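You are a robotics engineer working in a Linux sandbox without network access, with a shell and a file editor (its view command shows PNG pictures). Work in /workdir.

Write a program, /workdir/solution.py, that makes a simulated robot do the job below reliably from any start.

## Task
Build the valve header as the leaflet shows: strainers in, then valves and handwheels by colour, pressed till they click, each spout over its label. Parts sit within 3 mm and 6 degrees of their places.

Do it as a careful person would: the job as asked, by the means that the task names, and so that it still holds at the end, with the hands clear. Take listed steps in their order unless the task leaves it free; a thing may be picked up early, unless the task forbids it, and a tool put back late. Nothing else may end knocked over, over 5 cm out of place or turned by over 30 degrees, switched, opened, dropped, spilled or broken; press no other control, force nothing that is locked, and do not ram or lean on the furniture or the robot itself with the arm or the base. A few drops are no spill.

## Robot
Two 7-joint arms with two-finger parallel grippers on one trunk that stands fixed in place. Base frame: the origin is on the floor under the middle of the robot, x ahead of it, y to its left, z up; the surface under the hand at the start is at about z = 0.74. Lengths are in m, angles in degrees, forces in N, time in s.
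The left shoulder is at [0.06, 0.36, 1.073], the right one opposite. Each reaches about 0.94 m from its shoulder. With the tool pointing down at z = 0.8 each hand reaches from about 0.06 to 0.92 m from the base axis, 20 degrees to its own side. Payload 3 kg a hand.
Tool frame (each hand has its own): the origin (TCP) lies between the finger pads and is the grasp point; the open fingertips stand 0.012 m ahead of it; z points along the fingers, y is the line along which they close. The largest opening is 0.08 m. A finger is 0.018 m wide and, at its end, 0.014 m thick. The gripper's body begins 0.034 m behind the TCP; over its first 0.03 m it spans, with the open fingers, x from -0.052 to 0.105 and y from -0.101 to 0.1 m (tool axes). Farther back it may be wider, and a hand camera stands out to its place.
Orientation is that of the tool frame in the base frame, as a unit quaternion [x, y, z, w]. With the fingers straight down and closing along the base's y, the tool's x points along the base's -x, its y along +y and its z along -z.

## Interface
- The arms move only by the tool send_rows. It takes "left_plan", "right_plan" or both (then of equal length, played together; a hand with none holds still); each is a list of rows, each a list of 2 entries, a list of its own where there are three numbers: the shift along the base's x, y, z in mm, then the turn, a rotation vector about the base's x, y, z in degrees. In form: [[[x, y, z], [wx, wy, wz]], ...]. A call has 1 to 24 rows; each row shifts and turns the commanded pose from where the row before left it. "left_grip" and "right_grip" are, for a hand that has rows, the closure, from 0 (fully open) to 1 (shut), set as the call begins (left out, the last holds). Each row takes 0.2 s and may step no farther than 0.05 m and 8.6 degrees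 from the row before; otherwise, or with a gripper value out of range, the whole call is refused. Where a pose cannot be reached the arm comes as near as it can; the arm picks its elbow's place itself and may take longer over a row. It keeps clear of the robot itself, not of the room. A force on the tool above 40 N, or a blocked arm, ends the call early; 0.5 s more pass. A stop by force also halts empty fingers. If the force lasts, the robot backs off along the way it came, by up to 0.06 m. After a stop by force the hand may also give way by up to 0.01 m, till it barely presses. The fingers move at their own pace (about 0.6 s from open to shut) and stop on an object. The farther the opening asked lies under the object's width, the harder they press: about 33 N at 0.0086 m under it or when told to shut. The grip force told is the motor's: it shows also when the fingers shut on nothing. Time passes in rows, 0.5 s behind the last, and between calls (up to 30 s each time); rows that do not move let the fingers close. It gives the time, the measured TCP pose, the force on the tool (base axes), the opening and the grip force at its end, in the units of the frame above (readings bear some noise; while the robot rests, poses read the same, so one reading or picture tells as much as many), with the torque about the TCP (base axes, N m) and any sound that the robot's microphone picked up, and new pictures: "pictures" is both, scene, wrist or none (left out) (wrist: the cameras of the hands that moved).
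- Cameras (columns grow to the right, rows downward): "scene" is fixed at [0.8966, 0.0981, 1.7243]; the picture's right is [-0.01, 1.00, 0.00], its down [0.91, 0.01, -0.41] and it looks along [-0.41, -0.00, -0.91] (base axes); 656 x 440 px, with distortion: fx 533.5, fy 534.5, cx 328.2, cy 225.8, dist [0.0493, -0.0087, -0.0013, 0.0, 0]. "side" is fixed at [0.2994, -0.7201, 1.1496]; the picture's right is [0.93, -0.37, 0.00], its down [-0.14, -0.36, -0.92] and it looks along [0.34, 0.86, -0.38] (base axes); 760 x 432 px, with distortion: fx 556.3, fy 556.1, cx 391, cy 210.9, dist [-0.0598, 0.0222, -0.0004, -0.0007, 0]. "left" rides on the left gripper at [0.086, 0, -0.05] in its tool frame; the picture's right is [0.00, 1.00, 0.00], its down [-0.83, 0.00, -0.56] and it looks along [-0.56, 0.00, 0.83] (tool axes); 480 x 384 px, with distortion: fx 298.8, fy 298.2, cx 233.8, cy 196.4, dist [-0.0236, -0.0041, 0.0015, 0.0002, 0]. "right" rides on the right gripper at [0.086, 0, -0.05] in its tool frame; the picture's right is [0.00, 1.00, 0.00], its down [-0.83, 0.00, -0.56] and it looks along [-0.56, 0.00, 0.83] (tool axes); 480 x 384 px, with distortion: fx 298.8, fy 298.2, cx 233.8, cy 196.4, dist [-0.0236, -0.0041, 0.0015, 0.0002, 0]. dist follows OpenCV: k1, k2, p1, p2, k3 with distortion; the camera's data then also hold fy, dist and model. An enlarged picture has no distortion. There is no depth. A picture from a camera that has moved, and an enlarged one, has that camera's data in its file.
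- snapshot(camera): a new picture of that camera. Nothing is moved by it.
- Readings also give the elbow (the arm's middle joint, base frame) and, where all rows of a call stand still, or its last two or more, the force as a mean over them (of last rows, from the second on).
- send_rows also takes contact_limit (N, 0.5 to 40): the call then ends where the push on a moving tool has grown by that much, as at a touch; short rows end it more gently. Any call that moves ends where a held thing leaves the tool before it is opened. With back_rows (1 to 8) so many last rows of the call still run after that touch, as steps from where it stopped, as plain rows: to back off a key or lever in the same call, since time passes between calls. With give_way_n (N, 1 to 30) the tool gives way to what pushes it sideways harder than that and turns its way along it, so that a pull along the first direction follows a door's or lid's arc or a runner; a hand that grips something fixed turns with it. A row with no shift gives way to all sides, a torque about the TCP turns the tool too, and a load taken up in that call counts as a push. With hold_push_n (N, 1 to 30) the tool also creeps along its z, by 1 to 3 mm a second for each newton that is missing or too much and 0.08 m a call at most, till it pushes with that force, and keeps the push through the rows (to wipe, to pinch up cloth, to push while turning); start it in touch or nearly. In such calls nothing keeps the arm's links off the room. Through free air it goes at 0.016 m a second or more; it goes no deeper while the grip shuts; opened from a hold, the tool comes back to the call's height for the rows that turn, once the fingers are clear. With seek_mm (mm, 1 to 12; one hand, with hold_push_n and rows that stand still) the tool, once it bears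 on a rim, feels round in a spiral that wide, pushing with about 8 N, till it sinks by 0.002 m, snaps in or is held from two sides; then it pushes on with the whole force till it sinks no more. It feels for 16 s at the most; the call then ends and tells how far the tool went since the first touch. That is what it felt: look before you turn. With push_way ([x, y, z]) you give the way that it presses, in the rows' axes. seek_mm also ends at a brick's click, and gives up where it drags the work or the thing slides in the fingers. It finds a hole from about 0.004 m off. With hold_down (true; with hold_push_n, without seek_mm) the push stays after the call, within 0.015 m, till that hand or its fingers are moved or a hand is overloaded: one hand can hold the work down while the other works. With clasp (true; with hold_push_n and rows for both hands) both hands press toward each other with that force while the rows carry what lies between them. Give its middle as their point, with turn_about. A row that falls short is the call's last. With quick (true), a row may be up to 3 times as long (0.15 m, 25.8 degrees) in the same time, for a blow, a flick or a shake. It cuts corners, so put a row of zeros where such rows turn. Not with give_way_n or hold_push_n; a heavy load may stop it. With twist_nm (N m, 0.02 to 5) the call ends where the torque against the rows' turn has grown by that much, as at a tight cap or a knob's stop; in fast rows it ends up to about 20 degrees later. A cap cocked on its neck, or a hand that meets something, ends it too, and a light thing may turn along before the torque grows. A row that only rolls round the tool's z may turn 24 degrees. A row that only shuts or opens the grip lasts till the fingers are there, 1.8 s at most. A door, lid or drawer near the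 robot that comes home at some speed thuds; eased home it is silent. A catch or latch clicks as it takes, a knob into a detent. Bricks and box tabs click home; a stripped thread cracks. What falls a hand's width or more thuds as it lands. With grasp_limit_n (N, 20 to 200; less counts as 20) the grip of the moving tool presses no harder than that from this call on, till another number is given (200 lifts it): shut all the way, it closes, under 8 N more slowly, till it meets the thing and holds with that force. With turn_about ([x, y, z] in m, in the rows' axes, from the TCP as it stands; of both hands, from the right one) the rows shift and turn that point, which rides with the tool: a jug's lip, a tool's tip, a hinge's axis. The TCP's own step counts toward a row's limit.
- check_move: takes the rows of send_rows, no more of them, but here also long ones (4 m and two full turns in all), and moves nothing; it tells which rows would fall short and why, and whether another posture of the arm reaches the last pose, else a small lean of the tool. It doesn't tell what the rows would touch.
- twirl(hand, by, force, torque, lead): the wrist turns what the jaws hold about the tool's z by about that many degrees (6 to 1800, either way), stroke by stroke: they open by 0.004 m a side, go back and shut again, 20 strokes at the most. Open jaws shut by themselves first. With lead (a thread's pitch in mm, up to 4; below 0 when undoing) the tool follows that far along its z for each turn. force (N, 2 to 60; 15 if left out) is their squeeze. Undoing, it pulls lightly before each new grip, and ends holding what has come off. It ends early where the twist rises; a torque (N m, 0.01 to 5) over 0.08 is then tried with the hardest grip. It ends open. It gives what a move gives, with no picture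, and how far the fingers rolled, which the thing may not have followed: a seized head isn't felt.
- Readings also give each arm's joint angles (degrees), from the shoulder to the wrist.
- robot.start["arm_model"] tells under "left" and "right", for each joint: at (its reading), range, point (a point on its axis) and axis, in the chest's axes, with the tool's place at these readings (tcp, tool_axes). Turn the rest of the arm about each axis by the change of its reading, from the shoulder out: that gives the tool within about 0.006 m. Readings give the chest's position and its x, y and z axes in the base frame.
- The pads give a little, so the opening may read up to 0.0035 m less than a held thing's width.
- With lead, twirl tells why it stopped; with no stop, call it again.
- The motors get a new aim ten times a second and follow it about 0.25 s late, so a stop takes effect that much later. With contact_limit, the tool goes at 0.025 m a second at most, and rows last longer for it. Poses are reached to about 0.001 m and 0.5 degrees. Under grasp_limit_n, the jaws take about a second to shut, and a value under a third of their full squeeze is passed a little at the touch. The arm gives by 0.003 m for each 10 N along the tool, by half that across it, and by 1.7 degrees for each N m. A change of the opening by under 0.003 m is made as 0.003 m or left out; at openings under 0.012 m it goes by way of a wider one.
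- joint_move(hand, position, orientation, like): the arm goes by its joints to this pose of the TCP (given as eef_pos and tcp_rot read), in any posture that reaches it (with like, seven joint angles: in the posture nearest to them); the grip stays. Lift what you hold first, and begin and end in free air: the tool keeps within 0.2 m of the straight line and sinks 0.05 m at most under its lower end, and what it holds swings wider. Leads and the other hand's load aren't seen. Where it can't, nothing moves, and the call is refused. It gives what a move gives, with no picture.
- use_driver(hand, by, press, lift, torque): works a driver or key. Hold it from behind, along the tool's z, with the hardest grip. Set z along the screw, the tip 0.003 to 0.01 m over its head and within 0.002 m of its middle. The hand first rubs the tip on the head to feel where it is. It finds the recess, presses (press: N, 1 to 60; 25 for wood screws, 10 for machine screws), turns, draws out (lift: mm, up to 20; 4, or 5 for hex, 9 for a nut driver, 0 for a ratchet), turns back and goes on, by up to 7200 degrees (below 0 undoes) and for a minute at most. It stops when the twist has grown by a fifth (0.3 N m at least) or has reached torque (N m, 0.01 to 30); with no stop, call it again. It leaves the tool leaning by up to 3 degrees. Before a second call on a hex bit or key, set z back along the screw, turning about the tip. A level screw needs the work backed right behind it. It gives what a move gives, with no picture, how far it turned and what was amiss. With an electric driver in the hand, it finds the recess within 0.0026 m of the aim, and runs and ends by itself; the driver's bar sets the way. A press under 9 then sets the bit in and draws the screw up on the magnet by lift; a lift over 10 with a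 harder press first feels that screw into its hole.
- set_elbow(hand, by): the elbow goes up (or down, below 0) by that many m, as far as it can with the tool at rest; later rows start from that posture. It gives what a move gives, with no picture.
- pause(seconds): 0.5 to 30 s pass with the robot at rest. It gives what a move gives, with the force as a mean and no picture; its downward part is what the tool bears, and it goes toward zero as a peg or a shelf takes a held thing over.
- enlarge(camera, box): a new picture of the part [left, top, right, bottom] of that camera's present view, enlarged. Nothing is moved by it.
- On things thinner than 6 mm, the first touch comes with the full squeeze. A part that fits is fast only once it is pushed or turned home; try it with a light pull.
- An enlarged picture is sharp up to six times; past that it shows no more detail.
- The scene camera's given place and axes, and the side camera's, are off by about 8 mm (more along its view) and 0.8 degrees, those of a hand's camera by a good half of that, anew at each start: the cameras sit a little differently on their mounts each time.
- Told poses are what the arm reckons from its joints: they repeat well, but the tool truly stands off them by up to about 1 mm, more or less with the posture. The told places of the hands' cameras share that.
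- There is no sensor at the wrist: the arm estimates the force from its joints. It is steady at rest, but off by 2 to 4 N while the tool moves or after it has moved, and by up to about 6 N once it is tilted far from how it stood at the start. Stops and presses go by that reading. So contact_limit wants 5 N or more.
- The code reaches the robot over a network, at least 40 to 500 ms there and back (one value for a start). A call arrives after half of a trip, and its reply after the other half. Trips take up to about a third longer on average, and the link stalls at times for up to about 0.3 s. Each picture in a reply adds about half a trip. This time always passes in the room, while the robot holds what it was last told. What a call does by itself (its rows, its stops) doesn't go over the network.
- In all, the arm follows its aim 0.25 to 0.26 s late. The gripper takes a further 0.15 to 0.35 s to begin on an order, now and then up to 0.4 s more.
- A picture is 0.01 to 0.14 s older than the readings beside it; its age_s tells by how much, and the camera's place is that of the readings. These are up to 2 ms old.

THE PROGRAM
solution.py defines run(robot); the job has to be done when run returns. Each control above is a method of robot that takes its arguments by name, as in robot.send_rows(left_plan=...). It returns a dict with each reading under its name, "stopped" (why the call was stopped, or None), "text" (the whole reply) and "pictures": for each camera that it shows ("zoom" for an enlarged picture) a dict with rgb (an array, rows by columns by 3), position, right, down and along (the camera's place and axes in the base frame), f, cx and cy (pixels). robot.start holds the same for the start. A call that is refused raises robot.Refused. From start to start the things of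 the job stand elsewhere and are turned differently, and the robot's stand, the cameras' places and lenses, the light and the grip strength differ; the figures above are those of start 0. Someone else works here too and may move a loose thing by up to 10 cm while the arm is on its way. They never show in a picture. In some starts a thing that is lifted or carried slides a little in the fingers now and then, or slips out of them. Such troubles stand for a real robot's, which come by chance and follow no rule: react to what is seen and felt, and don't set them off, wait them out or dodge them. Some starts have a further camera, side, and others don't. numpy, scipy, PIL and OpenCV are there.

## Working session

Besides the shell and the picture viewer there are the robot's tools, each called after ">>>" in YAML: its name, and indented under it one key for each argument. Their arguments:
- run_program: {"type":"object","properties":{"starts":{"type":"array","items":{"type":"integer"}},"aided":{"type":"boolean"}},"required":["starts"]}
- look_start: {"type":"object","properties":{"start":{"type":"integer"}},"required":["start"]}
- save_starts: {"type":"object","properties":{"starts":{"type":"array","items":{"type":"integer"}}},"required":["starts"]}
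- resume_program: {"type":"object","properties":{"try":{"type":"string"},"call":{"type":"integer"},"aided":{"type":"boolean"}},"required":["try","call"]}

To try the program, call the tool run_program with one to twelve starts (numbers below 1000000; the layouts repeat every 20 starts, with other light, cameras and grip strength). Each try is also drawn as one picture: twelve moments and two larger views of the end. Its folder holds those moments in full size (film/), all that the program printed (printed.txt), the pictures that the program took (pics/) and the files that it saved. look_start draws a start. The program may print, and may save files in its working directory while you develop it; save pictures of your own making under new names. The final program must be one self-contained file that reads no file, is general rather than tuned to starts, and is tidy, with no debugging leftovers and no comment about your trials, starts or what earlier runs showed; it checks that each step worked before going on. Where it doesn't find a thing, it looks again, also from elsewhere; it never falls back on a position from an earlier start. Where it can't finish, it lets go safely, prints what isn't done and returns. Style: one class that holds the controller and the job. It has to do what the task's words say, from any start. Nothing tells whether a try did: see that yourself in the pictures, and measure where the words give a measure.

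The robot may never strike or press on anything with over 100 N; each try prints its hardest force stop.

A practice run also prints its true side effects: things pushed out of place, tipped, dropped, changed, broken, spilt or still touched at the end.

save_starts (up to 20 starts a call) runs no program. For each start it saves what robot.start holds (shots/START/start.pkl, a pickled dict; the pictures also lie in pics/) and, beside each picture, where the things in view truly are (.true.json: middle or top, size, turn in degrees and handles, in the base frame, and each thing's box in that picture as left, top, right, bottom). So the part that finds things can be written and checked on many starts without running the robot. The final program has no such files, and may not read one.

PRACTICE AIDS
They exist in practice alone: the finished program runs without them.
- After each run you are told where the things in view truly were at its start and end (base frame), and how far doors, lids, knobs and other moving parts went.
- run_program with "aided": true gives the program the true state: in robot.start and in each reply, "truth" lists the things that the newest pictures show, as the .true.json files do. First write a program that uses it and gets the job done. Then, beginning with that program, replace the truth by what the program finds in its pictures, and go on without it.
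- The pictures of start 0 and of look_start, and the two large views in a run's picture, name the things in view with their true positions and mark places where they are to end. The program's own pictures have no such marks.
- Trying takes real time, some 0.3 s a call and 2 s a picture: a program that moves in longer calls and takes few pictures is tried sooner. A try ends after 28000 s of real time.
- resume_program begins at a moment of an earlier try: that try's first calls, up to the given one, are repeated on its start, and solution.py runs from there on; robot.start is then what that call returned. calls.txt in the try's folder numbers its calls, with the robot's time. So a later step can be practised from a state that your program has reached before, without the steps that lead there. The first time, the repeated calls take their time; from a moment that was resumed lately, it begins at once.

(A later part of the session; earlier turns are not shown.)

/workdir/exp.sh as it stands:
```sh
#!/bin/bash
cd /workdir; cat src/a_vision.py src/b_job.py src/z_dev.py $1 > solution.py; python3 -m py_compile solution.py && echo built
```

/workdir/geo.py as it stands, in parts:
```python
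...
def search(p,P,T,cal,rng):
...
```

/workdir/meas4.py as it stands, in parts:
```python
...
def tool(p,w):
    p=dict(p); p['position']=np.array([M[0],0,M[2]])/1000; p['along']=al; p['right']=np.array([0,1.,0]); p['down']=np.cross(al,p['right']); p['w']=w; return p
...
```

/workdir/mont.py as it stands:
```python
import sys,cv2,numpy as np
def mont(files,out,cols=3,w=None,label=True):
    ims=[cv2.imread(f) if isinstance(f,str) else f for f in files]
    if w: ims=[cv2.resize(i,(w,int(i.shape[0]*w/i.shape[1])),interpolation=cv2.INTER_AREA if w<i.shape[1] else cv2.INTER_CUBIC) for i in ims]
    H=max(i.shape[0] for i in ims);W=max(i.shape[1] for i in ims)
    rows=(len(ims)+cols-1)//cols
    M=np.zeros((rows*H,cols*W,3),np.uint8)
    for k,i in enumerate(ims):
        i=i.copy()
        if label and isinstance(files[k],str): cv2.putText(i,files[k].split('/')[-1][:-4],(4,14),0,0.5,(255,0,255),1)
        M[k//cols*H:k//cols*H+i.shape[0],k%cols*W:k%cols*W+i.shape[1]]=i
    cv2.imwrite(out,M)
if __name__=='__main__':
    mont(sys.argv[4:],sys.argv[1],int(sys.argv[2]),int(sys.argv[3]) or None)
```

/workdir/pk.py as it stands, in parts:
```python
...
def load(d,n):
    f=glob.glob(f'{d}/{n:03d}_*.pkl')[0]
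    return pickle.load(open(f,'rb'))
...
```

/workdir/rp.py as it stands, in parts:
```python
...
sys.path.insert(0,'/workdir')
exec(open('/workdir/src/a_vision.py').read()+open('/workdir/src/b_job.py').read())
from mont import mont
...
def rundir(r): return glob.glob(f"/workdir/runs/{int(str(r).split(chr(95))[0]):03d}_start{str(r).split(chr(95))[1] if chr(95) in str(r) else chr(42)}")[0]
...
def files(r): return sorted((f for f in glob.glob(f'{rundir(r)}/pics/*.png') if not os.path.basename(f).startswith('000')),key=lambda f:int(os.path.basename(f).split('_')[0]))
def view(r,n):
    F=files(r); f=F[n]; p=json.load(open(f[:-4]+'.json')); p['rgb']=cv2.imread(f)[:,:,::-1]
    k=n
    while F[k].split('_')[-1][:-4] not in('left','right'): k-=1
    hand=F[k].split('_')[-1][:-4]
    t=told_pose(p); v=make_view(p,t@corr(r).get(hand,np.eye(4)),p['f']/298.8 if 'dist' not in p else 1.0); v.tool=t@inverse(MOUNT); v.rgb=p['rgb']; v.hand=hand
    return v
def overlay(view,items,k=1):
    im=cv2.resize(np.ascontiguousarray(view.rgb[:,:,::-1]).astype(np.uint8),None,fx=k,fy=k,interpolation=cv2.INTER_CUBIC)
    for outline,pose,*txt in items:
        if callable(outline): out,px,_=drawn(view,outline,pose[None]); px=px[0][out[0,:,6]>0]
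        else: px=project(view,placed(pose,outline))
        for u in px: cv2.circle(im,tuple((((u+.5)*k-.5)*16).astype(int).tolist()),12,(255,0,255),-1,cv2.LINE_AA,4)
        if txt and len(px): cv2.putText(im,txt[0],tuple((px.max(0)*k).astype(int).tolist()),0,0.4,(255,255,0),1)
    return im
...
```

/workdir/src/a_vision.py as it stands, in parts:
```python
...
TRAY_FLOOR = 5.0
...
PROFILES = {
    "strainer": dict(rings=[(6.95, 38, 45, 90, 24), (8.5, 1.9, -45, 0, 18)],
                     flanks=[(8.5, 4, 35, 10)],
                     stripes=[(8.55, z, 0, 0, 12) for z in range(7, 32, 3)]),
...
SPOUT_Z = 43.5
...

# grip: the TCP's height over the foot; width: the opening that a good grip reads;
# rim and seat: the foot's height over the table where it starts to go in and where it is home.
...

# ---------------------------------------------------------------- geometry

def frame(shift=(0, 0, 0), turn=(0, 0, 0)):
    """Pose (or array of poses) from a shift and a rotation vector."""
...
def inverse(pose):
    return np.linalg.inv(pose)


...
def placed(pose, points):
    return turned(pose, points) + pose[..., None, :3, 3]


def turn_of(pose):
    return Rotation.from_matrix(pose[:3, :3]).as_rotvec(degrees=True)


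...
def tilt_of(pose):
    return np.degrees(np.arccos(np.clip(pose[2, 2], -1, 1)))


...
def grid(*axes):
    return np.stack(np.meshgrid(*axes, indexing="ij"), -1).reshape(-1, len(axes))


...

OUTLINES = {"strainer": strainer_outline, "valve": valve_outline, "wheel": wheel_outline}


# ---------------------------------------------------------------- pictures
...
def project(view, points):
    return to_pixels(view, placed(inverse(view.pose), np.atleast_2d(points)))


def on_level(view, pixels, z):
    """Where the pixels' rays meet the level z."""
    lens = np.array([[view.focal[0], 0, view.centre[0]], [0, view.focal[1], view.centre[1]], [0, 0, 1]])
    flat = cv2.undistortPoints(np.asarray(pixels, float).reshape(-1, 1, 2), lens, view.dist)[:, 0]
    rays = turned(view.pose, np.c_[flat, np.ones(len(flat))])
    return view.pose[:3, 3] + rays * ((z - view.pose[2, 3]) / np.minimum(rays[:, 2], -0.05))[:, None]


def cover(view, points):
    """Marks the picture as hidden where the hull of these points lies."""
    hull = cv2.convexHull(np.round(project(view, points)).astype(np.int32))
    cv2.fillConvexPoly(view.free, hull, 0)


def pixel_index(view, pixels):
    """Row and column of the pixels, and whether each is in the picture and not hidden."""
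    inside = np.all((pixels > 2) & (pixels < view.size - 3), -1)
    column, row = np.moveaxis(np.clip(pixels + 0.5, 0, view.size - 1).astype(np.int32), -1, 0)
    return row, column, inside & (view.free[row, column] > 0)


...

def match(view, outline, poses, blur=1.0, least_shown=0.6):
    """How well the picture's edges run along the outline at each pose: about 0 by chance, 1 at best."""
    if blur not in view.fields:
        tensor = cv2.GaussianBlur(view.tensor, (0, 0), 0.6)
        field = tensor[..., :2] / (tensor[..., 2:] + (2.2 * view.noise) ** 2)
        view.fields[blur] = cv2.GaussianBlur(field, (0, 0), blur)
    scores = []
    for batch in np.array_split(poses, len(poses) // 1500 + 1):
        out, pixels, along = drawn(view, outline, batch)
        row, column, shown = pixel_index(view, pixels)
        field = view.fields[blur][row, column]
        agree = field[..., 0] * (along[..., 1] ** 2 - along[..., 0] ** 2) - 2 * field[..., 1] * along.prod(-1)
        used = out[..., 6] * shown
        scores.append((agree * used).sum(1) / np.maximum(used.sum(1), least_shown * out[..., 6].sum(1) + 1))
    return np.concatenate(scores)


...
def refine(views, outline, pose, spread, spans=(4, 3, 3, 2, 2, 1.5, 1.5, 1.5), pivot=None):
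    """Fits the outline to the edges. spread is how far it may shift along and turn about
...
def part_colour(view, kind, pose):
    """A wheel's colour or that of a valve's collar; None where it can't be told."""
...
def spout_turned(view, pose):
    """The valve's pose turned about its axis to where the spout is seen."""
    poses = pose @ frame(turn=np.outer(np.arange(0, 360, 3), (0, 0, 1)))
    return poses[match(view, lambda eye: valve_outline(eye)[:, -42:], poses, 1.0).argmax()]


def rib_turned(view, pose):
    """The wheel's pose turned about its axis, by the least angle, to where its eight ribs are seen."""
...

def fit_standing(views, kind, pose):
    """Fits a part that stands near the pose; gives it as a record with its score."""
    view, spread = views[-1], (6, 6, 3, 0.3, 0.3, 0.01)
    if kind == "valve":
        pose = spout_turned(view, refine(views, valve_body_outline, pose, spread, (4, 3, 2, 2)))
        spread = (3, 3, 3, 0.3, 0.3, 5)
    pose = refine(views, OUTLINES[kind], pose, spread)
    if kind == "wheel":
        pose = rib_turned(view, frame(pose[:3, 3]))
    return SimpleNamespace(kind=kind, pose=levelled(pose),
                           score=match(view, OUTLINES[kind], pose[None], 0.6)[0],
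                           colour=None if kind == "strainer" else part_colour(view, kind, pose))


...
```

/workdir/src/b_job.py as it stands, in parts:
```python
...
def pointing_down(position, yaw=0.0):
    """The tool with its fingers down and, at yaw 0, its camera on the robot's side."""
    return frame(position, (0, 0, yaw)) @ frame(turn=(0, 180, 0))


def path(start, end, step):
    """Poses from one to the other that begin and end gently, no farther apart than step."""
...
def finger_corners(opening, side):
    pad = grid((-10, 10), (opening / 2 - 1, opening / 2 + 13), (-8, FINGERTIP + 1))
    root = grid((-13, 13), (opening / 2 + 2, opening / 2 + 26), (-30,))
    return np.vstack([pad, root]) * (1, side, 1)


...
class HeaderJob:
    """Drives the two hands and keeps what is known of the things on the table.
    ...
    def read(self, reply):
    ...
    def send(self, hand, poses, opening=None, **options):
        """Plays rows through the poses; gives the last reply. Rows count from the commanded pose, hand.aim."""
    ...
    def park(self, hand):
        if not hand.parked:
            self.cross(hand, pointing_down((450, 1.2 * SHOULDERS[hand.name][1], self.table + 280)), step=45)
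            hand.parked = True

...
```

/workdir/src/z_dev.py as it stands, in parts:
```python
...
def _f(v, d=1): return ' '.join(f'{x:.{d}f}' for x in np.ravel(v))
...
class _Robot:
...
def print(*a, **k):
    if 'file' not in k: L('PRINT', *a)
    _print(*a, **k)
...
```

View /workdir/tmp/a.jpg

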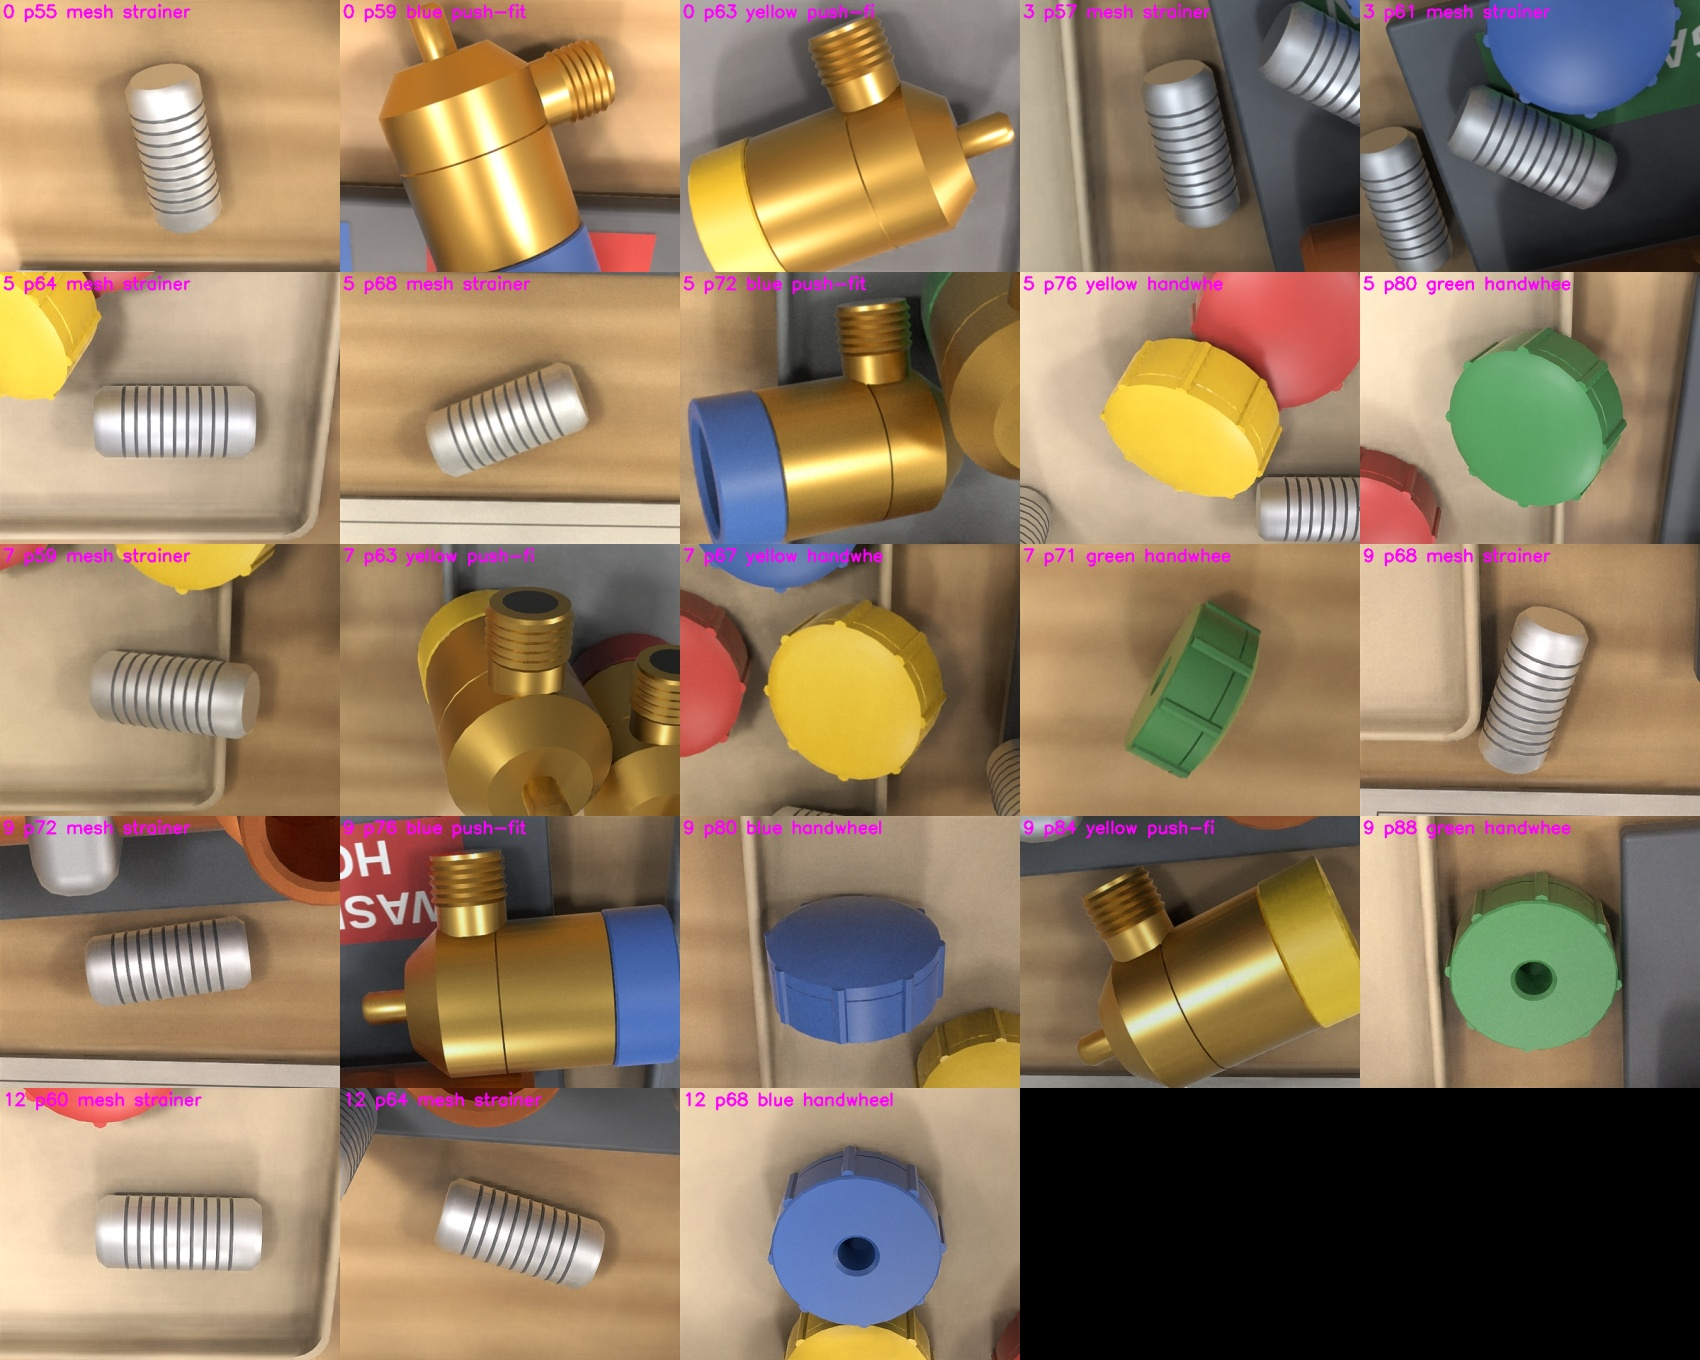

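```bash
cd /workdir && sed -n '/12[0-4] p48/p' runs/015_start12/log.txt | cut -c1-150; python3 -c "
import json
for t in json.load(open('shots/0/pics/000_scene.true.json')):
    if isinstance(t,dict) and ('header' in t['name'] or 'tray' in t['name']): print(t)
" 2>&1 | cut -c1-220; cat > tmp/x3.py <<'EOF'

def run(robot):
    j = HeaderJob(_Robot(robot)); R = j.robot
    l, r = j.hands
    def mv(h, *poses, step=30, **o):
        rows = [row for a, b in zip((h.aim,) + poses, poses) for row in path(a, b, step)]
        rep = j.send(h, rows + [poses[-1]], **o)
        return rep
    def T(p, yaw, a): return pointing_down(p, yaw) @ frame(turn=(0, a, 0))
    j.park(r)
    out = []
    for x, y in ((400, 60), (440, -50)):
        for yaw in (-135, -90, -45, 0):
            mv(l, T((x, y, 900), yaw, 0), opening=56)
            for a in (56, -30):
                mv(l, T((x, y, 900), yaw, a)); goal = T((x, y, 790 if yaw else 860), yaw, a); rep = mv(l, goal, contact_limit=8)
                out.append(f"{x} {y} yaw {yaw} a {a} camz {(l.tool[:3, 0])[2]:.2f} err {np.linalg.norm((l.tool - goal)[:3, 3]):.1f} {np.linalg.norm(turn_of(l.tool @ inverse(goal))):.1f} q {np.round(rep['left_joint angles']).astype(int).tolist()} {(rep['stopped'] or '')[:30]}")
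                mv(l, T((x, y, 900), yaw, a))
    for a in (0, -28, -36, 54, 64):
        p = (400, 60)
        mv(l, T((*p, 850), -90, a)); mv(l, T((*p, 785), -90, a), contact_limit=6)
        rep = j.send(l, path(l.aim, T((*p, 742), -90, a), 3), contact_limit=5)
        out.append(f"touch a {a} z {l.tool[2, 3] - 740:.1f} F {_f(l.force)} M {rep['left_moment']} {(rep['stopped'] or '')[:20]}")
        mv(l, T((*p, 850), -90, a))
    print('\n'.join(out))
EOF
./exp.sh tmp/x3.py
```

```text
[121 p48]   AGAIN valve yellow 0.76 669.7 435.1 745.1 r 0.0 0.0 0.2 ERR -0.1 0.1 0.1 yaw 0 tilt 0 yellow
[122 p48]       l 7 670.0 435.5 790.5 r 0.0 -0.1 -0.1 F 0.7 1.6 1.8 w 55.9  
[123 p48]       l 1 670.0 435.4 790.3 r -0.0 -0.1 0.3 F 0.6 0.5 2.1 w 36.0  
[124 p48]       l 14 669.4 435.2 875.8 r -0.0 -0.2 0.3 F -0.3 1.6 -0.2 w 0.0  stopped in row 11 (left hand): the held thing left the tool; the command
[124 p48] PRINT the valve slipped out of the left hand
[124 p48] pick left valve blue 0.64 579.3 435.3 744.6 r 0.0 0.0 0.2 blue
built
```

>>> run_program:
  starts: [0]
  aided: true

```text
start 0: the program ran to its end; ended at 264 s after 79 calls; force stops 0; side effects: none; picture: runs/016_start0/film.png
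truly, at the start (base frame, m): copper header middle [0.608, 0.078, 0.778], turned -93.0 degrees; mesh strainer middle [0.681, -0.156, 0.764], turned -90.0 degrees; mesh strainer middle [0.681, -0.202, 0.764], turned -90.0 degrees; mesh strainer middle [0.681, -0.248, 0.764], turned -90.0 degrees; mesh strainer middle [0.681, -0.294, 0.764], turned -90.0 degrees; red push-fit valve middle [0.662, 0.335, 0.781], turned -90.0 degrees; red handwheel middle [0.623, -0.18, 0.753], turned -90.0 degrees; blue push-fit valve middle [0.572, 0.435, 0.781], turned -90.0 degrees; blue handwheel middle [0.557, -0.27, 0.753], turned -90.0 degrees; yellow push-fit valve middle [0.662, 0.435, 0.781], turned -90.0 degrees; yellow handwheel middle [0.623, -0.27, 0.753], turned -90.0 degrees; green push-fit valve middle [0.572, 0.335, 0.781], turned -90.0 degrees; green handwheel middle [0.557, -0.18, 0.753], turned -90.0 degrees; handwheel tray middle [0.615, -0.225, 0.747], turned -90.0 degrees; valve tray middle [0.615, 0.385, 0.747], turned -90.0 degrees; header leaflet middle [0.839, 0.095, 0.873], turned -91.0 degrees
truly, at the end (base frame, m): copper header middle [0.608, 0.078, 0.778], turned -93.0 degrees; mesh strainer middle [0.681, -0.156, 0.764], turned -90.0 degrees; mesh strainer middle [0.681, -0.202, 0.764], turned -90.0 degrees; mesh strainer middle [0.681, -0.248, 0.764], turned -90.0 degrees; mesh strainer middle [0.681, -0.294, 0.764], turned -90.0 degrees; red push-fit valve middle [0.662, 0.335, 0.781], turned -90.0 degrees; red handwheel middle [0.623, -0.18, 0.753], turned -90.0 degrees; blue push-fit valve middle [0.572, 0.435, 0.781], turned -90.0 degrees; blue handwheel middle [0.557, -0.27, 0.753], turned -90.0 degrees; yellow push-fit valve middle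 [0.662, 0.435, 0.781], turned -90.0 degrees; yellow handwheel middle [0.623, -0.27, 0.753], turned -90.0 degrees; green push-fit valve middle [0.572, 0.335, 0.781], turned -90.0 degrees; green handwheel middle [0.557, -0.18, 0.753], turned -90.0 degrees; handwheel tray middle [0.615, -0.225, 0.747], turned -90.0 degrees; valve tray middle [0.615, 0.385, 0.747], turned -90.0 degrees; header leaflet middle [0.839, 0.095, 0.873], turned -91.0 degrees
400 60 yaw -135 a 56 camz 0.83 err 0.4 0.2 q [40, 31, 18, 131, -72, 70, -19] 
400 60 yaw -135 a -30 camz -0.50 err 0.8 0.2 q [16, 23, 18, 138, 43, 34, -140] 
400 60 yaw -90 a 56 camz 0.83 err 0.1 0.2 q [38, 41, 16, 110, -38, 86, -12] 
400 60 yaw -90 a -30 camz -0.50 err 0.5 0.2 q [20, 21, 21, 142, 95, 15, -143] 
400 60 yaw -45 a 56 camz 0.83 err 0.9 0.3 q [27, 46, 17, 99, -12, 93, 6] 
400 60 yaw -45 a -30 camz -0.49 err 5.2 0.4 q [33, 26, 7, 157, -1, -33, -6] 
400 60 yaw 0 a 56 camz 0.83 err 4.3 0.5 q [17, 33, 14, 110, 19, 88, 23] 
400 60 yaw 0 a -30 camz -0.49 err 4.7 0.6 q [-61, -25, 105, 156, -33, -4, 83] 
440 -50 yaw -135 a 56 camz 0.83 err 5.0 0.5 q [-72, -57, 130, 113, -15, 49, -57] 
440 -50 yaw -135 a -30 camz -0.49 err 4.8 0.5 q [-104, -39, 142, 117, 69, 58, -143] 
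440 -50 yaw -90 a 56 camz 0.83 err 4.4 0.4 q [-85, -73, 126, 80, 16, 94, -50] 
440 -50 yaw -90 a -30 camz -0.49 err 4.5 0.6 q [-94, -36, 140, 126, 96, 38, -120] 
440 -50 yaw -45 a 56 camz 0.83 err 5.0 0.3 q [-110, -74, 136, 58, 33, 118, -16] 
440 -50 yaw -45 a -30 camz -0.49 err 4.7 0.5 q [-83, -42, 139, 124, 116, 16, -88] 
440 -50 yaw 0 a 56 camz 0.83 err 5.2 0.5 q [-113, -57, 136, 82, 55, 114, 13] 
440 -50 yaw 0 a -30 camz -0.49 err 5.0 0.6 q [-57, -52, 116, 132, 61, 19, 16] 
touch a 0 z 12.5 F -0.5 0.3 1.1 M [0.08, 0.0, 0.09] stopped in row 20 (l
touch a -28 z 26.2 F -1.9 0.1 2.3 M [0.12, -0.08, 0.06] stopped in row 13 (l
touch a -36 z 16.5 F -1.4 0.1 1.0 M [0.02, -0.13, -0.05] stopped in row 16 (l
touch a 54 z 15.2 F 0.7 0.5 -3.3 M [0.44, 0.16, 0.09] stopped in row 16 (l
touch a 64 z 27.2 F -3.4 -0.4 -1.4 M [0.39, 0.08, -0.14] stopped in row 12 (l
```

```bash
cd /workdir && cp -r src tmp/src_v2 && python3 - <<'EOF'
import re
s=open('src/a_vision.py').read()
s=s.replace('''    "strainer": dict(rings=[(6.95, 38, 45, 90, 24), (8.5, 1.9, -45, 0, 18)],
''','''    "strainer": dict(rings=[(6.95, 38, 45, 90, 24), (8.5, 1.9, -45, 0, 18), (6.95, 0, -90, -45, 12)],
''')
s=s.replace('''def match(view, outline, poses, blur=1.0, least_shown=0.6):
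    """How well the picture's edges run along the outline at each pose: about 0 by chance, 1 at best."""
''','''def match(view, outline, poses, blur=1.0, least_shown=0.6, slides=((0, 0),)):
    """How well the picture's edges run along the outline at each pose: about 0 by chance, 1 at best.
    With slides (pixels), each pose gets one score for each of them."""
''')
s=s.replace('''        row, column, shown = pixel_index(view, pixels)
        field = view.fields[blur][row, column]
        agree = field[..., 0] * (along[..., 1] ** 2 - along[..., 0] ** 2) - 2 * field[..., 1] * along.prod(-1)
        used = out[..., 6] * shown
        scores.append((agree * used).sum(1) / np.maximum(used.sum(1), least_shown * out[..., 6].sum(1) + 1))
    return np.concatenate(scores)
''','''        cosine, sine = along[..., 1] ** 2 - along[..., 0] ** 2, -2 * along.prod(-1)
        row, column, shown = pixel_index(view, pixels + np.asarray(slides)[:, None, None])
        field, used = view.fields[blur][row, column], out[..., 6] * shown
        agree = ((field[..., 0] * cosine + field[..., 1] * sine) * used).sum(-1)
        scores.append(agree / np.maximum(used.sum(-1), least_shown * out[..., 6].sum(-1) + 1))
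    return np.concatenate(scores, 1).T.ravel()
''')
s=s.replace("len(poses) // 1500 + 1","len(poses) * len(slides) // 1500 + 1")
i=s.index('def fit_standing(')
s=s[:i]+'''def skin(kind):
    """Points all over a part's surface."""
    shape = PARTS[kind]
    z, angle = grid(np.linspace(0, shape.height, 12), np.radians(np.arange(0, 360, 20))).T
    radius = np.interp(z, *shape.taper)
    points = np.c_[radius * np.cos(angle), radius * np.sin(angle), z]
    return np.vstack([points, spout_skin()]) if kind == "valve" else points


def spout_skin():
    x, angle = grid((-24, -29, -34), np.radians(np.arange(0, 360, 30))).T
    return np.c_[x, 9 * np.cos(angle), SPOUT_Z + 9 * np.sin(angle)]


def middle_of(kind):
    return frame((0, 0, PARTS[kind].height / 2))


def bore_shown(view, pose):
    """Whether the face of the wheel that is turned to the camera has the dark bore in its middle."""
    eye = placed(inverse(pose), view.pose[None, :3, 3])[0]
    angle = np.radians(np.arange(0, 360, 30))
    shades = []
    for radius in (2, 11):
        points = np.c_[radius * np.cos(angle), radius * np.sin(angle), np.full_like(angle, 14.5 * (eye[2] > 7))]
        row, column, _ = pixel_index(view, project(view, placed(pose, points)))
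        shades.append(np.median(view.image[row, column].max(1)))
    return shades[0] < 0.7 * shades[1]


def fit_part(view, kind, pose, free):
    """Fits a part near the pose, upright unless it is free to lean or lie; gives it as a record."""
    middle, lean = middle_of(kind), 12 if free else 0.3
    spread = (6, 6, 6 if free else 3, lean, lean, 0.01)
    if free:
        pose = refine([view], BODIES[kind], pose, spread, (7, 6, 6, 5, 5, 4), pose @ middle)
    if kind == "valve":
        pose = spout_turned(view, refine([view], BODIES[kind], pose, spread, (4, 3, 2, 2), pose @ middle))
        spread = (3, 3, 3, lean / 2, lean / 2, 5)
    pose = refine([view], OUTLINES[kind], pose, spread, pivot=pose @ middle)
    if kind == "wheel":
        if bore_shown(view, pose) != (placed(inverse(pose), view.pose[None, :3, 3])[0, 2] < 7):
            pose = pose @ frame((0, 0, 14.5), (180, 0, 0))
        pose = rib_turned(view, pose)
    if kind == "strainer" and tilt_of(pose) > 90:
        pose = pose @ middle @ frame(turn=(180, 0, 0)) @ inverse(middle)
    return SimpleNamespace(kind=kind, pose=pose, score=match(view, OUTLINES[kind], pose[None], 0.6)[0],
                           colour=None if kind == "strainer" else part_colour(view, kind, pose))


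def candidates(view, kind, table, free, near=None, within=np.inf):
    """The best matches of a part on the table or a tray: standing or, if it is free, in any way it may rest."""
    stride, middle = 3 if kind == "strainer" else 4, middle_of(kind)
    attitudes = np.array([frame(turn=(0, 0, heading)) @ frame(turn=(0, tilt, 0))
                          for tilt, sweep, step in [(0, 1, 1)] + PARTS[kind].rests * free
                          for heading in range(0, sweep, step)]) @ inverse(middle)
    levels = table + TRAY_FLOOR * 0.6 - placed(attitudes, skin(kind))[..., 2].min(1)
    slides = grid(*[(np.arange(4) - 1.5) * stride] * 2)
    tiles = grid(*(np.arange(2 * stride, side, 4 * stride) for side in view.size))
    places = on_level(view, tiles, levels.mean())
    wanted = np.linalg.norm(places - view.pose[:3, 3], axis=1) < 1.5 * view.focal[0]
    if near is not None:
        wanted &= np.linalg.norm(places[:, :2] - near[:2, 3], axis=1) < within
    if not wanted.any():
        return []
    tiles = tiles[wanted]
    poses = np.concatenate([frame(on_level(view, tiles, level)) @ turn for turn, level in zip(attitudes, levels)])
    scores = match(view, BODIES[kind], poses, stride / 2.5, slides=slides).reshape(len(attitudes), -1)
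    pixels = (tiles[:, None] + slides).reshape(-1, 2)
    found = []
    while len(found) < 8 * (1 + free) and scores.max() > 0.15:
        way, spot = np.unravel_index(scores.argmax(), scores.shape)
        alike = attitudes[:, :3, 2] @ attitudes[way, :3, 2] > 0.7
        scores[np.ix_(alike, np.linalg.norm(pixels - pixels[spot], axis=1) < 4 * stride)] = 0
        around = frame(on_level(view, pixels[spot], levels[way]) + grid(*[np.arange(-3, 3.1, 0.75)] * 2, (-3, 2, 8)))
        around = around @ attitudes[way]
        found.append(fit_part(view, kind, around[match(view, BODIES[kind], around, 1.0).argmax()], free))
    return found
'''
s=s.replace('''OUTLINES = {"strainer": strainer_outline, "valve": valve_outline, "wheel": wheel_outline}
''','''OUTLINES = {"strainer": strainer_outline, "valve": valve_outline, "wheel": wheel_outline}
BODIES = dict(OUTLINES, valve=valve_body_outline)
''')
i=s.index('# grip: the TCP'); k=s.index('# ------',i)
s=s[:i]+'''# taper: heights and the radii there; grip: the TCP's height over the foot of a standing part;
# holds: the heights at which a fallen one may be taken; width: the opening that a good grip reads;
# rim and seat: the foot's height over the table where it starts to go in and where it is home;
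# rests: the tilts at which a fallen part is looked for, each with the range and step of its heading.
PARTS = {
    "strainer": SimpleNamespace(height=38.0, taper=((0, 38), (8.5, 8.5)), grip=35.5, holds=(7, 19, 31), width=16.3,
                                opening=32.0, rim=76.0, seat=50.0, rests=[(90, 180, 12), (65, 360, 20)]),
    "valve": SimpleNamespace(height=71.4, taper=((52, 60, 61), (18.25, 11, 4)), grip=45.0, holds=(12, 20), width=36.0,
                             opening=56.0, rim=88.0, seat=49.0, rests=[(90, 360, 12), (110, 360, 20), (15, 360, 60)]),
    "wheel": SimpleNamespace(height=17.0, taper=((14.5, 17), (20, 6)), grip=14.5, holds=(0, 7, 16), width=38.0,
                             opening=49.0, rim=120.5, seat=109.0, rests=[(28, 360, 45), (60, 360, 30), (90, 180, 15)]),
}


'''+s[k:]
open('src/a_vision.py','w').write(s)
EOF
cat > tmp/t3.py <<'EOF'
exec(open('rp.py').read().split("if __name__")[0])
import pickle,time
from multiprocessing import Pool
NAME={'strainer': 'mesh strainer', 'valve': 'push-fit valve', 'wheel': ' handwheel'}
def cen(p): return placed(p.pose,np.array([[-7.8*(p.kind=='valve'),0,PARTS[p.kind].height/2]]))[0]
def job(a):
    r,n,tag,w,truth,kind=a
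    v=view(r,n)
    for side in (-1,1): cover(v,placed(v.tool,finger_corners(w,side)))
    t0=time.time(); C=sorted(candidates(v,kind,740,True),key=lambda p:-p.score); dt=time.time()-t0
    keep=[]
    for p in C:
        if all(np.linalg.norm(cen(p)-cen(q))>14 for q in keep): keep.append(p)
    out=[]; T=[t for t in truth if NAME[kind] in t['name']]
    used=set()
    for t in T:
        c=np.array(t['centre'])*1000; px=project(v,c)[0]; d=np.linalg.norm(c-v.pose[:3,3])
        m=[p for p in keep if np.linalg.norm(cen(p)-c)<20]
        used|={id(p) for p in m}
        if t['tilt']>5 and (px>30).all() and (px<v.size-30).all() and d<380 and v.free[int(px[1]),int(px[0])]:
            p=m[0] if m else None
            out.append(f"{r} p{n} {tag[:4]} d{d:.0f} {t['name'][:12]} tilt {t['tilt']} -> "+(f"{p.score:.2f} {p.colour} tilt {tilt_of(p.pose):.0f} err {(cen(p)-c).round(0)}" if p else 'MISS'))
    fp=[round(float(p.score),2) for p in keep if id(p) not in used and p.score>0.45 and cen(p)[0]<pickle.load(open(rundir(r)+'/data.pkl','rb'))['header'][0,3]+110]
    if fp: out.append(f'{r} p{n} {kind} FP {fp}')
    return out,dt
if __name__=='__main__':
    J=[]
    for s in (0,3,5,7,9,12):
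        r=f'15_{s}'; D=pickle.load(open(rundir(r)+'/data.pkl','rb'))
        for n,tag,h,w,tr in D['data']:
            for kind in sys.argv[1].split(','):
                if tag=='lookout' or NAME[kind] in tag: J.append((r,n,tag,w,D['truth'],kind))
    R=Pool(4).map(job,J)
    for o,dt in R:
        for l in o: print(l)
    print(np.mean([dt for o,dt in R]))
EOF
nproc; export OMP_NUM_THREADS=1; python3 tmp/t3.py valve
```

```text
2
15_0 p47 valve FP [0.49, 0.47]
15_0 p48 valve FP [0.62, 0.49, 0.48, 0.47]
15_0 p49 valve FP [0.51, 0.49, 0.47]
15_0 p50 look d247 yellow push- tilt 90 -> MISS
15_0 p50 valve FP [0.51, 0.49, 0.47, 0.46]
15_0 p51 valve FP [0.5, 0.5, 0.48, 0.46]
15_0 p52 valve FP [0.63, 0.52, 0.49, 0.48, 0.46, 0.46]
15_0 p53 look d265 blue push-fi tilt 109 -> MISS
15_0 p53 valve FP [0.59, 0.51, 0.47, 0.47, 0.46, 0.46]
15_0 p54 look d333 yellow push- tilt 90 -> MISS
15_0 p54 valve FP [0.48, 0.47, 0.47, 0.46]
15_0 p59 blue d186 blue push-fi tilt 109 -> MISS
15_0 p59 valve FP [0.57, 0.54, 0.5, 0.46]
15_0 p62 blue d181 blue push-fi tilt 109 -> MISS
15_0 p62 valve FP [0.49, 0.47, 0.47, 0.45, 0.45]
15_0 p63 yell d186 yellow push- tilt 90 -> 0.57 yellow tilt 91 err [ 0. -0. -2.]
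15_0 p63 valve FP [0.46]
15_0 p66 yell d181 yellow push- tilt 90 -> 0.66 yellow tilt 90 err [-0. -1.  0.]
15_0 p66 valve FP [0.5]
15_3 p49 valve FP [0.51, 0.48]
15_3 p50 valve FP [0.49, 0.47]
15_3 p51 valve FP [0.54, 0.51, 0.51, 0.48]
15_3 p52 valve FP [0.48]
15_3 p53 valve FP [0.45]
15_3 p54 valve FP [0.51, 0.5, 0.49, 0.47, 0.46]
15_3 p55 valve FP [0.47]
15_3 p56 valve FP [0.51, 0.48, 0.48, 0.47, 0.45]
15_5 p57 valve FP [0.55, 0.55, 0.49, 0.47]
15_5 p58 look d262 blue push-fi tilt 109 -> 0.49 blue tilt 110 err [-3.  0. -3.]
15_5 p58 valve FP [0.52, 0.46]
15_5 p59 look d232 blue push-fi tilt 109 -> MISS
15_5 p59 valve FP [0.49]
15_5 p60 valve FP [0.49, 0.49, 0.47]
15_5 p61 valve FP [0.56, 0.47]
15_5 p62 look d329 blue push-fi tilt 109 -> MISS
15_5 p62 valve FP [0.47]
15_5 p63 look d306 blue push-fi tilt 109 -> MISS
15_5 p63 valve FP [0.45]
15_5 p72 blue d197 blue push-fi tilt 109 -> MISS
15_5 p75 blue d193 blue push-fi tilt 109 -> 0.45 blue tilt 111 err [-2. -3. -4.]
15_5 p75 valve FP [0.46]
15_7 p51 valve FP [0.48]
15_7 p52 valve FP [0.56, 0.55, 0.48, 0.48, 0.47, 0.46, 0.46]
15_7 p53 look d248 yellow push- tilt 12 -> MISS
15_7 p53 valve FP [0.59, 0.54, 0.53, 0.47]
15_7 p54 look d224 yellow push- tilt 12 -> 0.69 None tilt 12 err [1. 1. 0.]
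15_7 p54 valve FP [0.45]
15_7 p55 valve FP [0.53, 0.46, 0.46, 0.45]
15_7 p56 valve FP [0.55, 0.55, 0.49, 0.47, 0.47, 0.46]
15_7 p57 valve FP [0.57]
15_7 p58 look d321 yellow push- tilt 12 -> MISS
15_7 p58 valve FP [0.64, 0.51, 0.49, 0.46]
15_7 p63 yell d157 yellow push- tilt 12 -> 0.56 None tilt 13 err [3. 2. 1.]
15_7 p66 yell d154 yellow push- tilt 12 -> MISS
15_7 p66 valve FP [0.52]
15_9 p60 valve FP [0.48]
15_9 p61 valve FP [0.48, 0.46]
15_9 p62 look d224 blue push-fi tilt 89 -> MISS
15_9 p62 look d267 yellow push- tilt 90 -> MISS
15_9 p62 valve FP [0.52, 0.52, 0.47]
15_9 p63 valve FP [0.52, 0.48, 0.45]
15_9 p64 valve FP [0.51, 0.49, 0.47, 0.46]
15_9 p65 valve FP [0.62, 0.46, 0.46]
15_9 p66 look d287 blue push-fi tilt 89 -> MISS
15_9 p66 look d369 yellow push- tilt 90 -> MISS
15_9 p66 valve FP [0.63, 0.52, 0.47]
15_9 p67 look d316 blue push-fi tilt 89 -> 0.61 blue tilt 88 err [-1.  1.  1.]
15_9 p67 valve FP [0.52, 0.48, 0.46]
15_9 p76 blue d184 blue push-fi tilt 89 -> MISS
15_9 p76 blue d266 yellow push- tilt 90 -> 0.54 yellow tilt 89 err [14.  7. -1.]
15_9 p76 valve FP [0.52, 0.5, 0.48, 0.45]
15_9 p79 blue d179 blue push-fi tilt 89 -> MISS
15_9 p79 blue d236 yellow push- tilt 90 -> 0.33 None tilt 112 err [3. 3. 4.]
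15_9 p79 valve FP [0.46]
15_9 p84 yell d193 yellow push- tilt 90 -> MISS
15_9 p84 valve FP [0.57, 0.55, 0.48, 0.48]
15_9 p87 yell d189 yellow push- tilt 90 -> MISS
15_9 p87 valve FP [0.55, 0.49, 0.47]
15_12 p52 valve FP [0.47, 0.45]
15_12 p53 valve FP [0.67, 0.56, 0.55, 0.53, 0.49, 0.49]
15_12 p54 valve FP [0.55, 0.47, 0.45]
15_12 p55 valve FP [0.45]
15_12 p56 valve FP [0.61, 0.55, 0.51, 0.5, 0.49]
15_12 p57 valve FP [0.61, 0.56, 0.55, 0.55, 0.49, 0.49, 0.49, 0.48, 0.47, 0.45]
15_12 p58 valve FP [0.5, 0.5]
15_12 p59 valve FP [0.52, 0.47]
16.932570827007293
```

```bash
cd /workdir && cat > tmp/t4.py <<'EOF'
exec(open('rp.py').read().split("if __name__")[0])
ims=[]
for r,n in (('15_0',50),('15_0',53),('15_0',59),('15_5',59),('15_9',62),('15_9',66),('15_9',84),('15_9',79),('15_7',53)):
    v=view(r,n); im=np.ascontiguousarray(v.rgb[:,:,::-1]); cv2.putText(im,f'{r} p{n}',(4,18),0,0.6,(255,0,255),2); ims.append(im)
mont(ims,'tmp/a.jpg',3)
EOF
python3 tmp/t4.py
```

```text
(no output)
```

View /workdir/tmp/a.jpg

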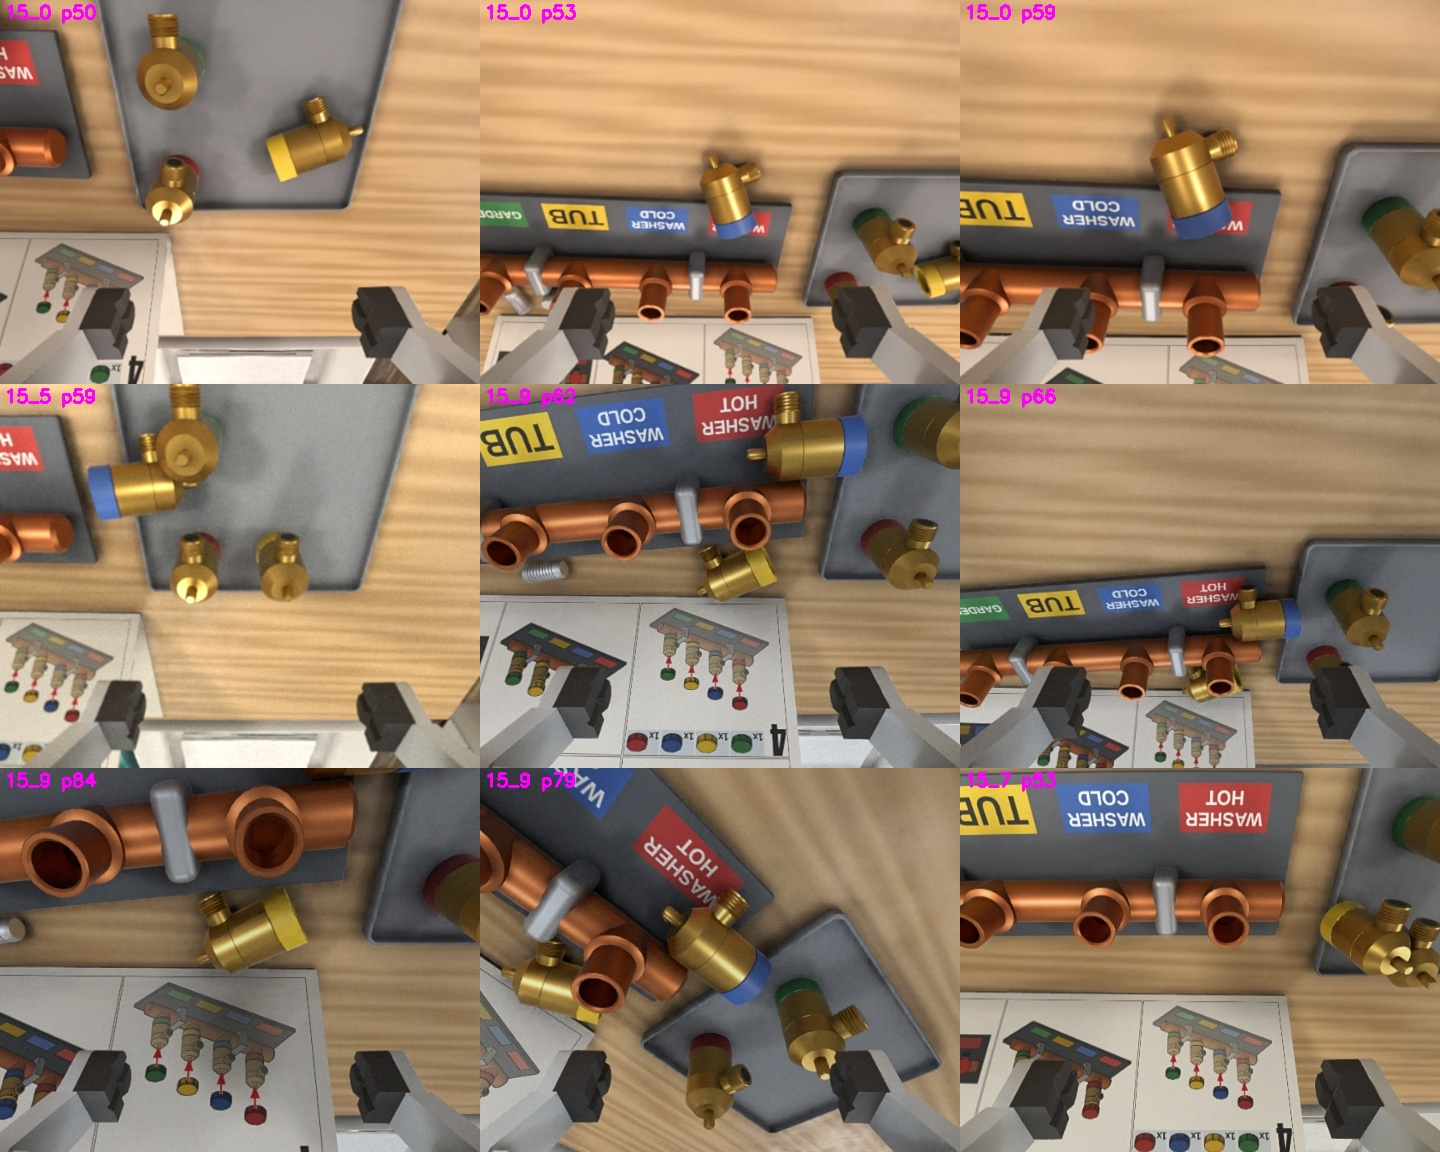

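```bash
cd /workdir && cat > tmp/t5.py <<'EOF'
exec(open('rp.py').read().split("if __name__")[0])
import pickle
# brass / wood statistics
for r in sorted(glob.glob('runs/01[0-3]_start*')):
    tag=r.split('/')[1].replace('_start','_').lstrip('0')
    L=[l for l in open(r+'/log.txt') if 'note valve' in l][:4]
    if not L: continue
    n=int(re.search(r'p(\d+)\]',L[0]).group(1)); F=files(tag)
    while 'zoom' in F[n]: n-=1
    v=view(tag,n); hsv=cv2.cvtColor(v.image/255,cv2.COLOR_RGB2HSV); S=[]
    for l in L:
        w=l.split(); k=w.index('note'); c=np.array(list(map(float,w[k+4:k+7])))
        px=project(v,c+grid((-8,0,8),(-8,0,8),(25,35,45))); row,col,ok=pixel_index(v,px); S.append(hsv[row[ok],col[ok]])
    S=np.vstack(S); W=hsv[(hsv[...,0]>15)&(hsv[...,0]<50)&(hsv[...,1]>0.15)]
    print(tag,'brass h',np.percentile(S[:,0],[10,50,90]).round(),'s',np.percentile(S[:,1],[10,50,90]).round(2),' wood h',np.percentile(W[:,0],[20,50,80]).round(),'s',np.percentile(W[:,1],[20,50,80]).round(2))
ims=[]
for r,n,name in (('15_0',59,'blue'),('15_0',63,'yellow'),('15_5',72,'blue'),('15_9',76,'blue'),('15_9',84,'yellow'),('15_7',63,'yellow')):
    D=pickle.load(open(rundir(r)+'/data.pkl','rb')); t=[t for t in D['truth'] if t['name']==name+' push-fit valve'][0]
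    v=view(r,n); z=view(r,n+2); c=np.array(t['centre'])*1000
    P=np.array([frame(c+d)@frame(turn=(0,0,h))@frame(turn=(0,t['tilt'],0))@inverse(middle_of('valve')) for d in grid(*[np.arange(-12,12.1,2)]*2,(0,4)) for h in range(0,360,8)])
    p=fit_part(v,'valve',P[match(v,BODIES['valve'],P,1.2).argmax()],True); q=fit_part(z,'valve',p.pose,True)
    im=overlay(z,[(valve_outline,q.pose)],1.2); cv2.putText(im,f'{p.score:.2f} {q.score:.2f}',(4,18),0,0.6,(255,0,255),2); ims.append(im)
mont(ims,'tmp/a.jpg',3)
EOF
python3 tmp/t5.py
```

```text
10_0 brass h [34. 36. 37.] s [0.63 0.68 0.71]  wood h [30. 31. 31.] s [0.22 0.43 0.47]
11_14 brass h [35. 36. 38.] s [0.62 0.67 0.72]  wood h [30. 31. 32.] s [0.38 0.42 0.46]
11_15 brass h [37. 39. 41.] s [0.6  0.65 0.69]  wood h [33. 34. 35.] s [0.35 0.39 0.43]
11_17 brass h [36. 38. 40.] s [0.6  0.67 0.72]  wood h [32. 33. 34.] s [0.35 0.4  0.45]
11_3 brass h [35. 36. 38.] s [0.6  0.66 0.7 ]  wood h [30. 31. 32.] s [0.35 0.42 0.46]
12_1 brass h [36. 37. 39.] s [0.63 0.67 0.71]  wood h [32. 33. 34.] s [0.38 0.42 0.46]
12_2 brass h [35. 36. 38.] s [0.63 0.69 0.73]  wood h [31. 32. 33.] s [0.29 0.44 0.48]
12_4 brass h [36. 37. 39.] s [0.63 0.69 0.72]  wood h [32. 33. 35.] s [0.29 0.44 0.48]
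12_5 brass h [36. 38. 39.] s [0.62 0.67 0.71]  wood h [33. 34. 36.] s [0.37 0.42 0.46]
12_6 brass h [41. 43. 45.] s [0.56 0.62 0.66]  wood h [39. 40. 41.] s [0.31 0.34 0.39]
12_7 brass h [37. 38. 40.] s [0.61 0.66 0.7 ]  wood h [34. 34. 35.] s [0.38 0.42 0.45]
13_10 brass h [37. 38. 40.] s [0.57 0.64 0.7 ]  wood h [32. 33. 34.] s [0.34 0.38 0.42]
13_11 brass h [36. 37. 39.] s [0.63 0.68 0.71]  wood h [32. 33. 35.] s [0.3  0.42 0.46]
13_12 brass h [35. 36. 39.] s [0.6  0.65 0.68]  wood h [30. 31. 34.] s [0.36 0.4  0.44]
13_13 brass h [35. 37. 38.] s [0.6  0.65 0.69]  wood h [30. 31. 32.] s [0.37 0.4  0.44]
13_16 brass h [35. 37. 39.] s [0.6  0.65 0.7 ]  wood h [31. 32. 32.] s [0.37 0.4  0.44]
13_18 brass h [37. 38. 40.] s [0.61 0.66 0.71]  wood h [33. 33. 34.] s [0.37 0.4  0.44]
13_19 brass h [35. 37. 39.] s [0.64 0.69 0.74]  wood h [32. 33. 35.] s [0.28 0.44 0.48]
13_8 brass h [35. 37. 38.] s [0.57 0.62 0.66]  wood h [29. 31. 35.] s [0.32 0.35 0.4 ]
13_9 brass h [37. 39. 41.] s [0.58 0.64 0.69]  wood h [33. 34. 35.] s [0.33 0.37 0.41]
```

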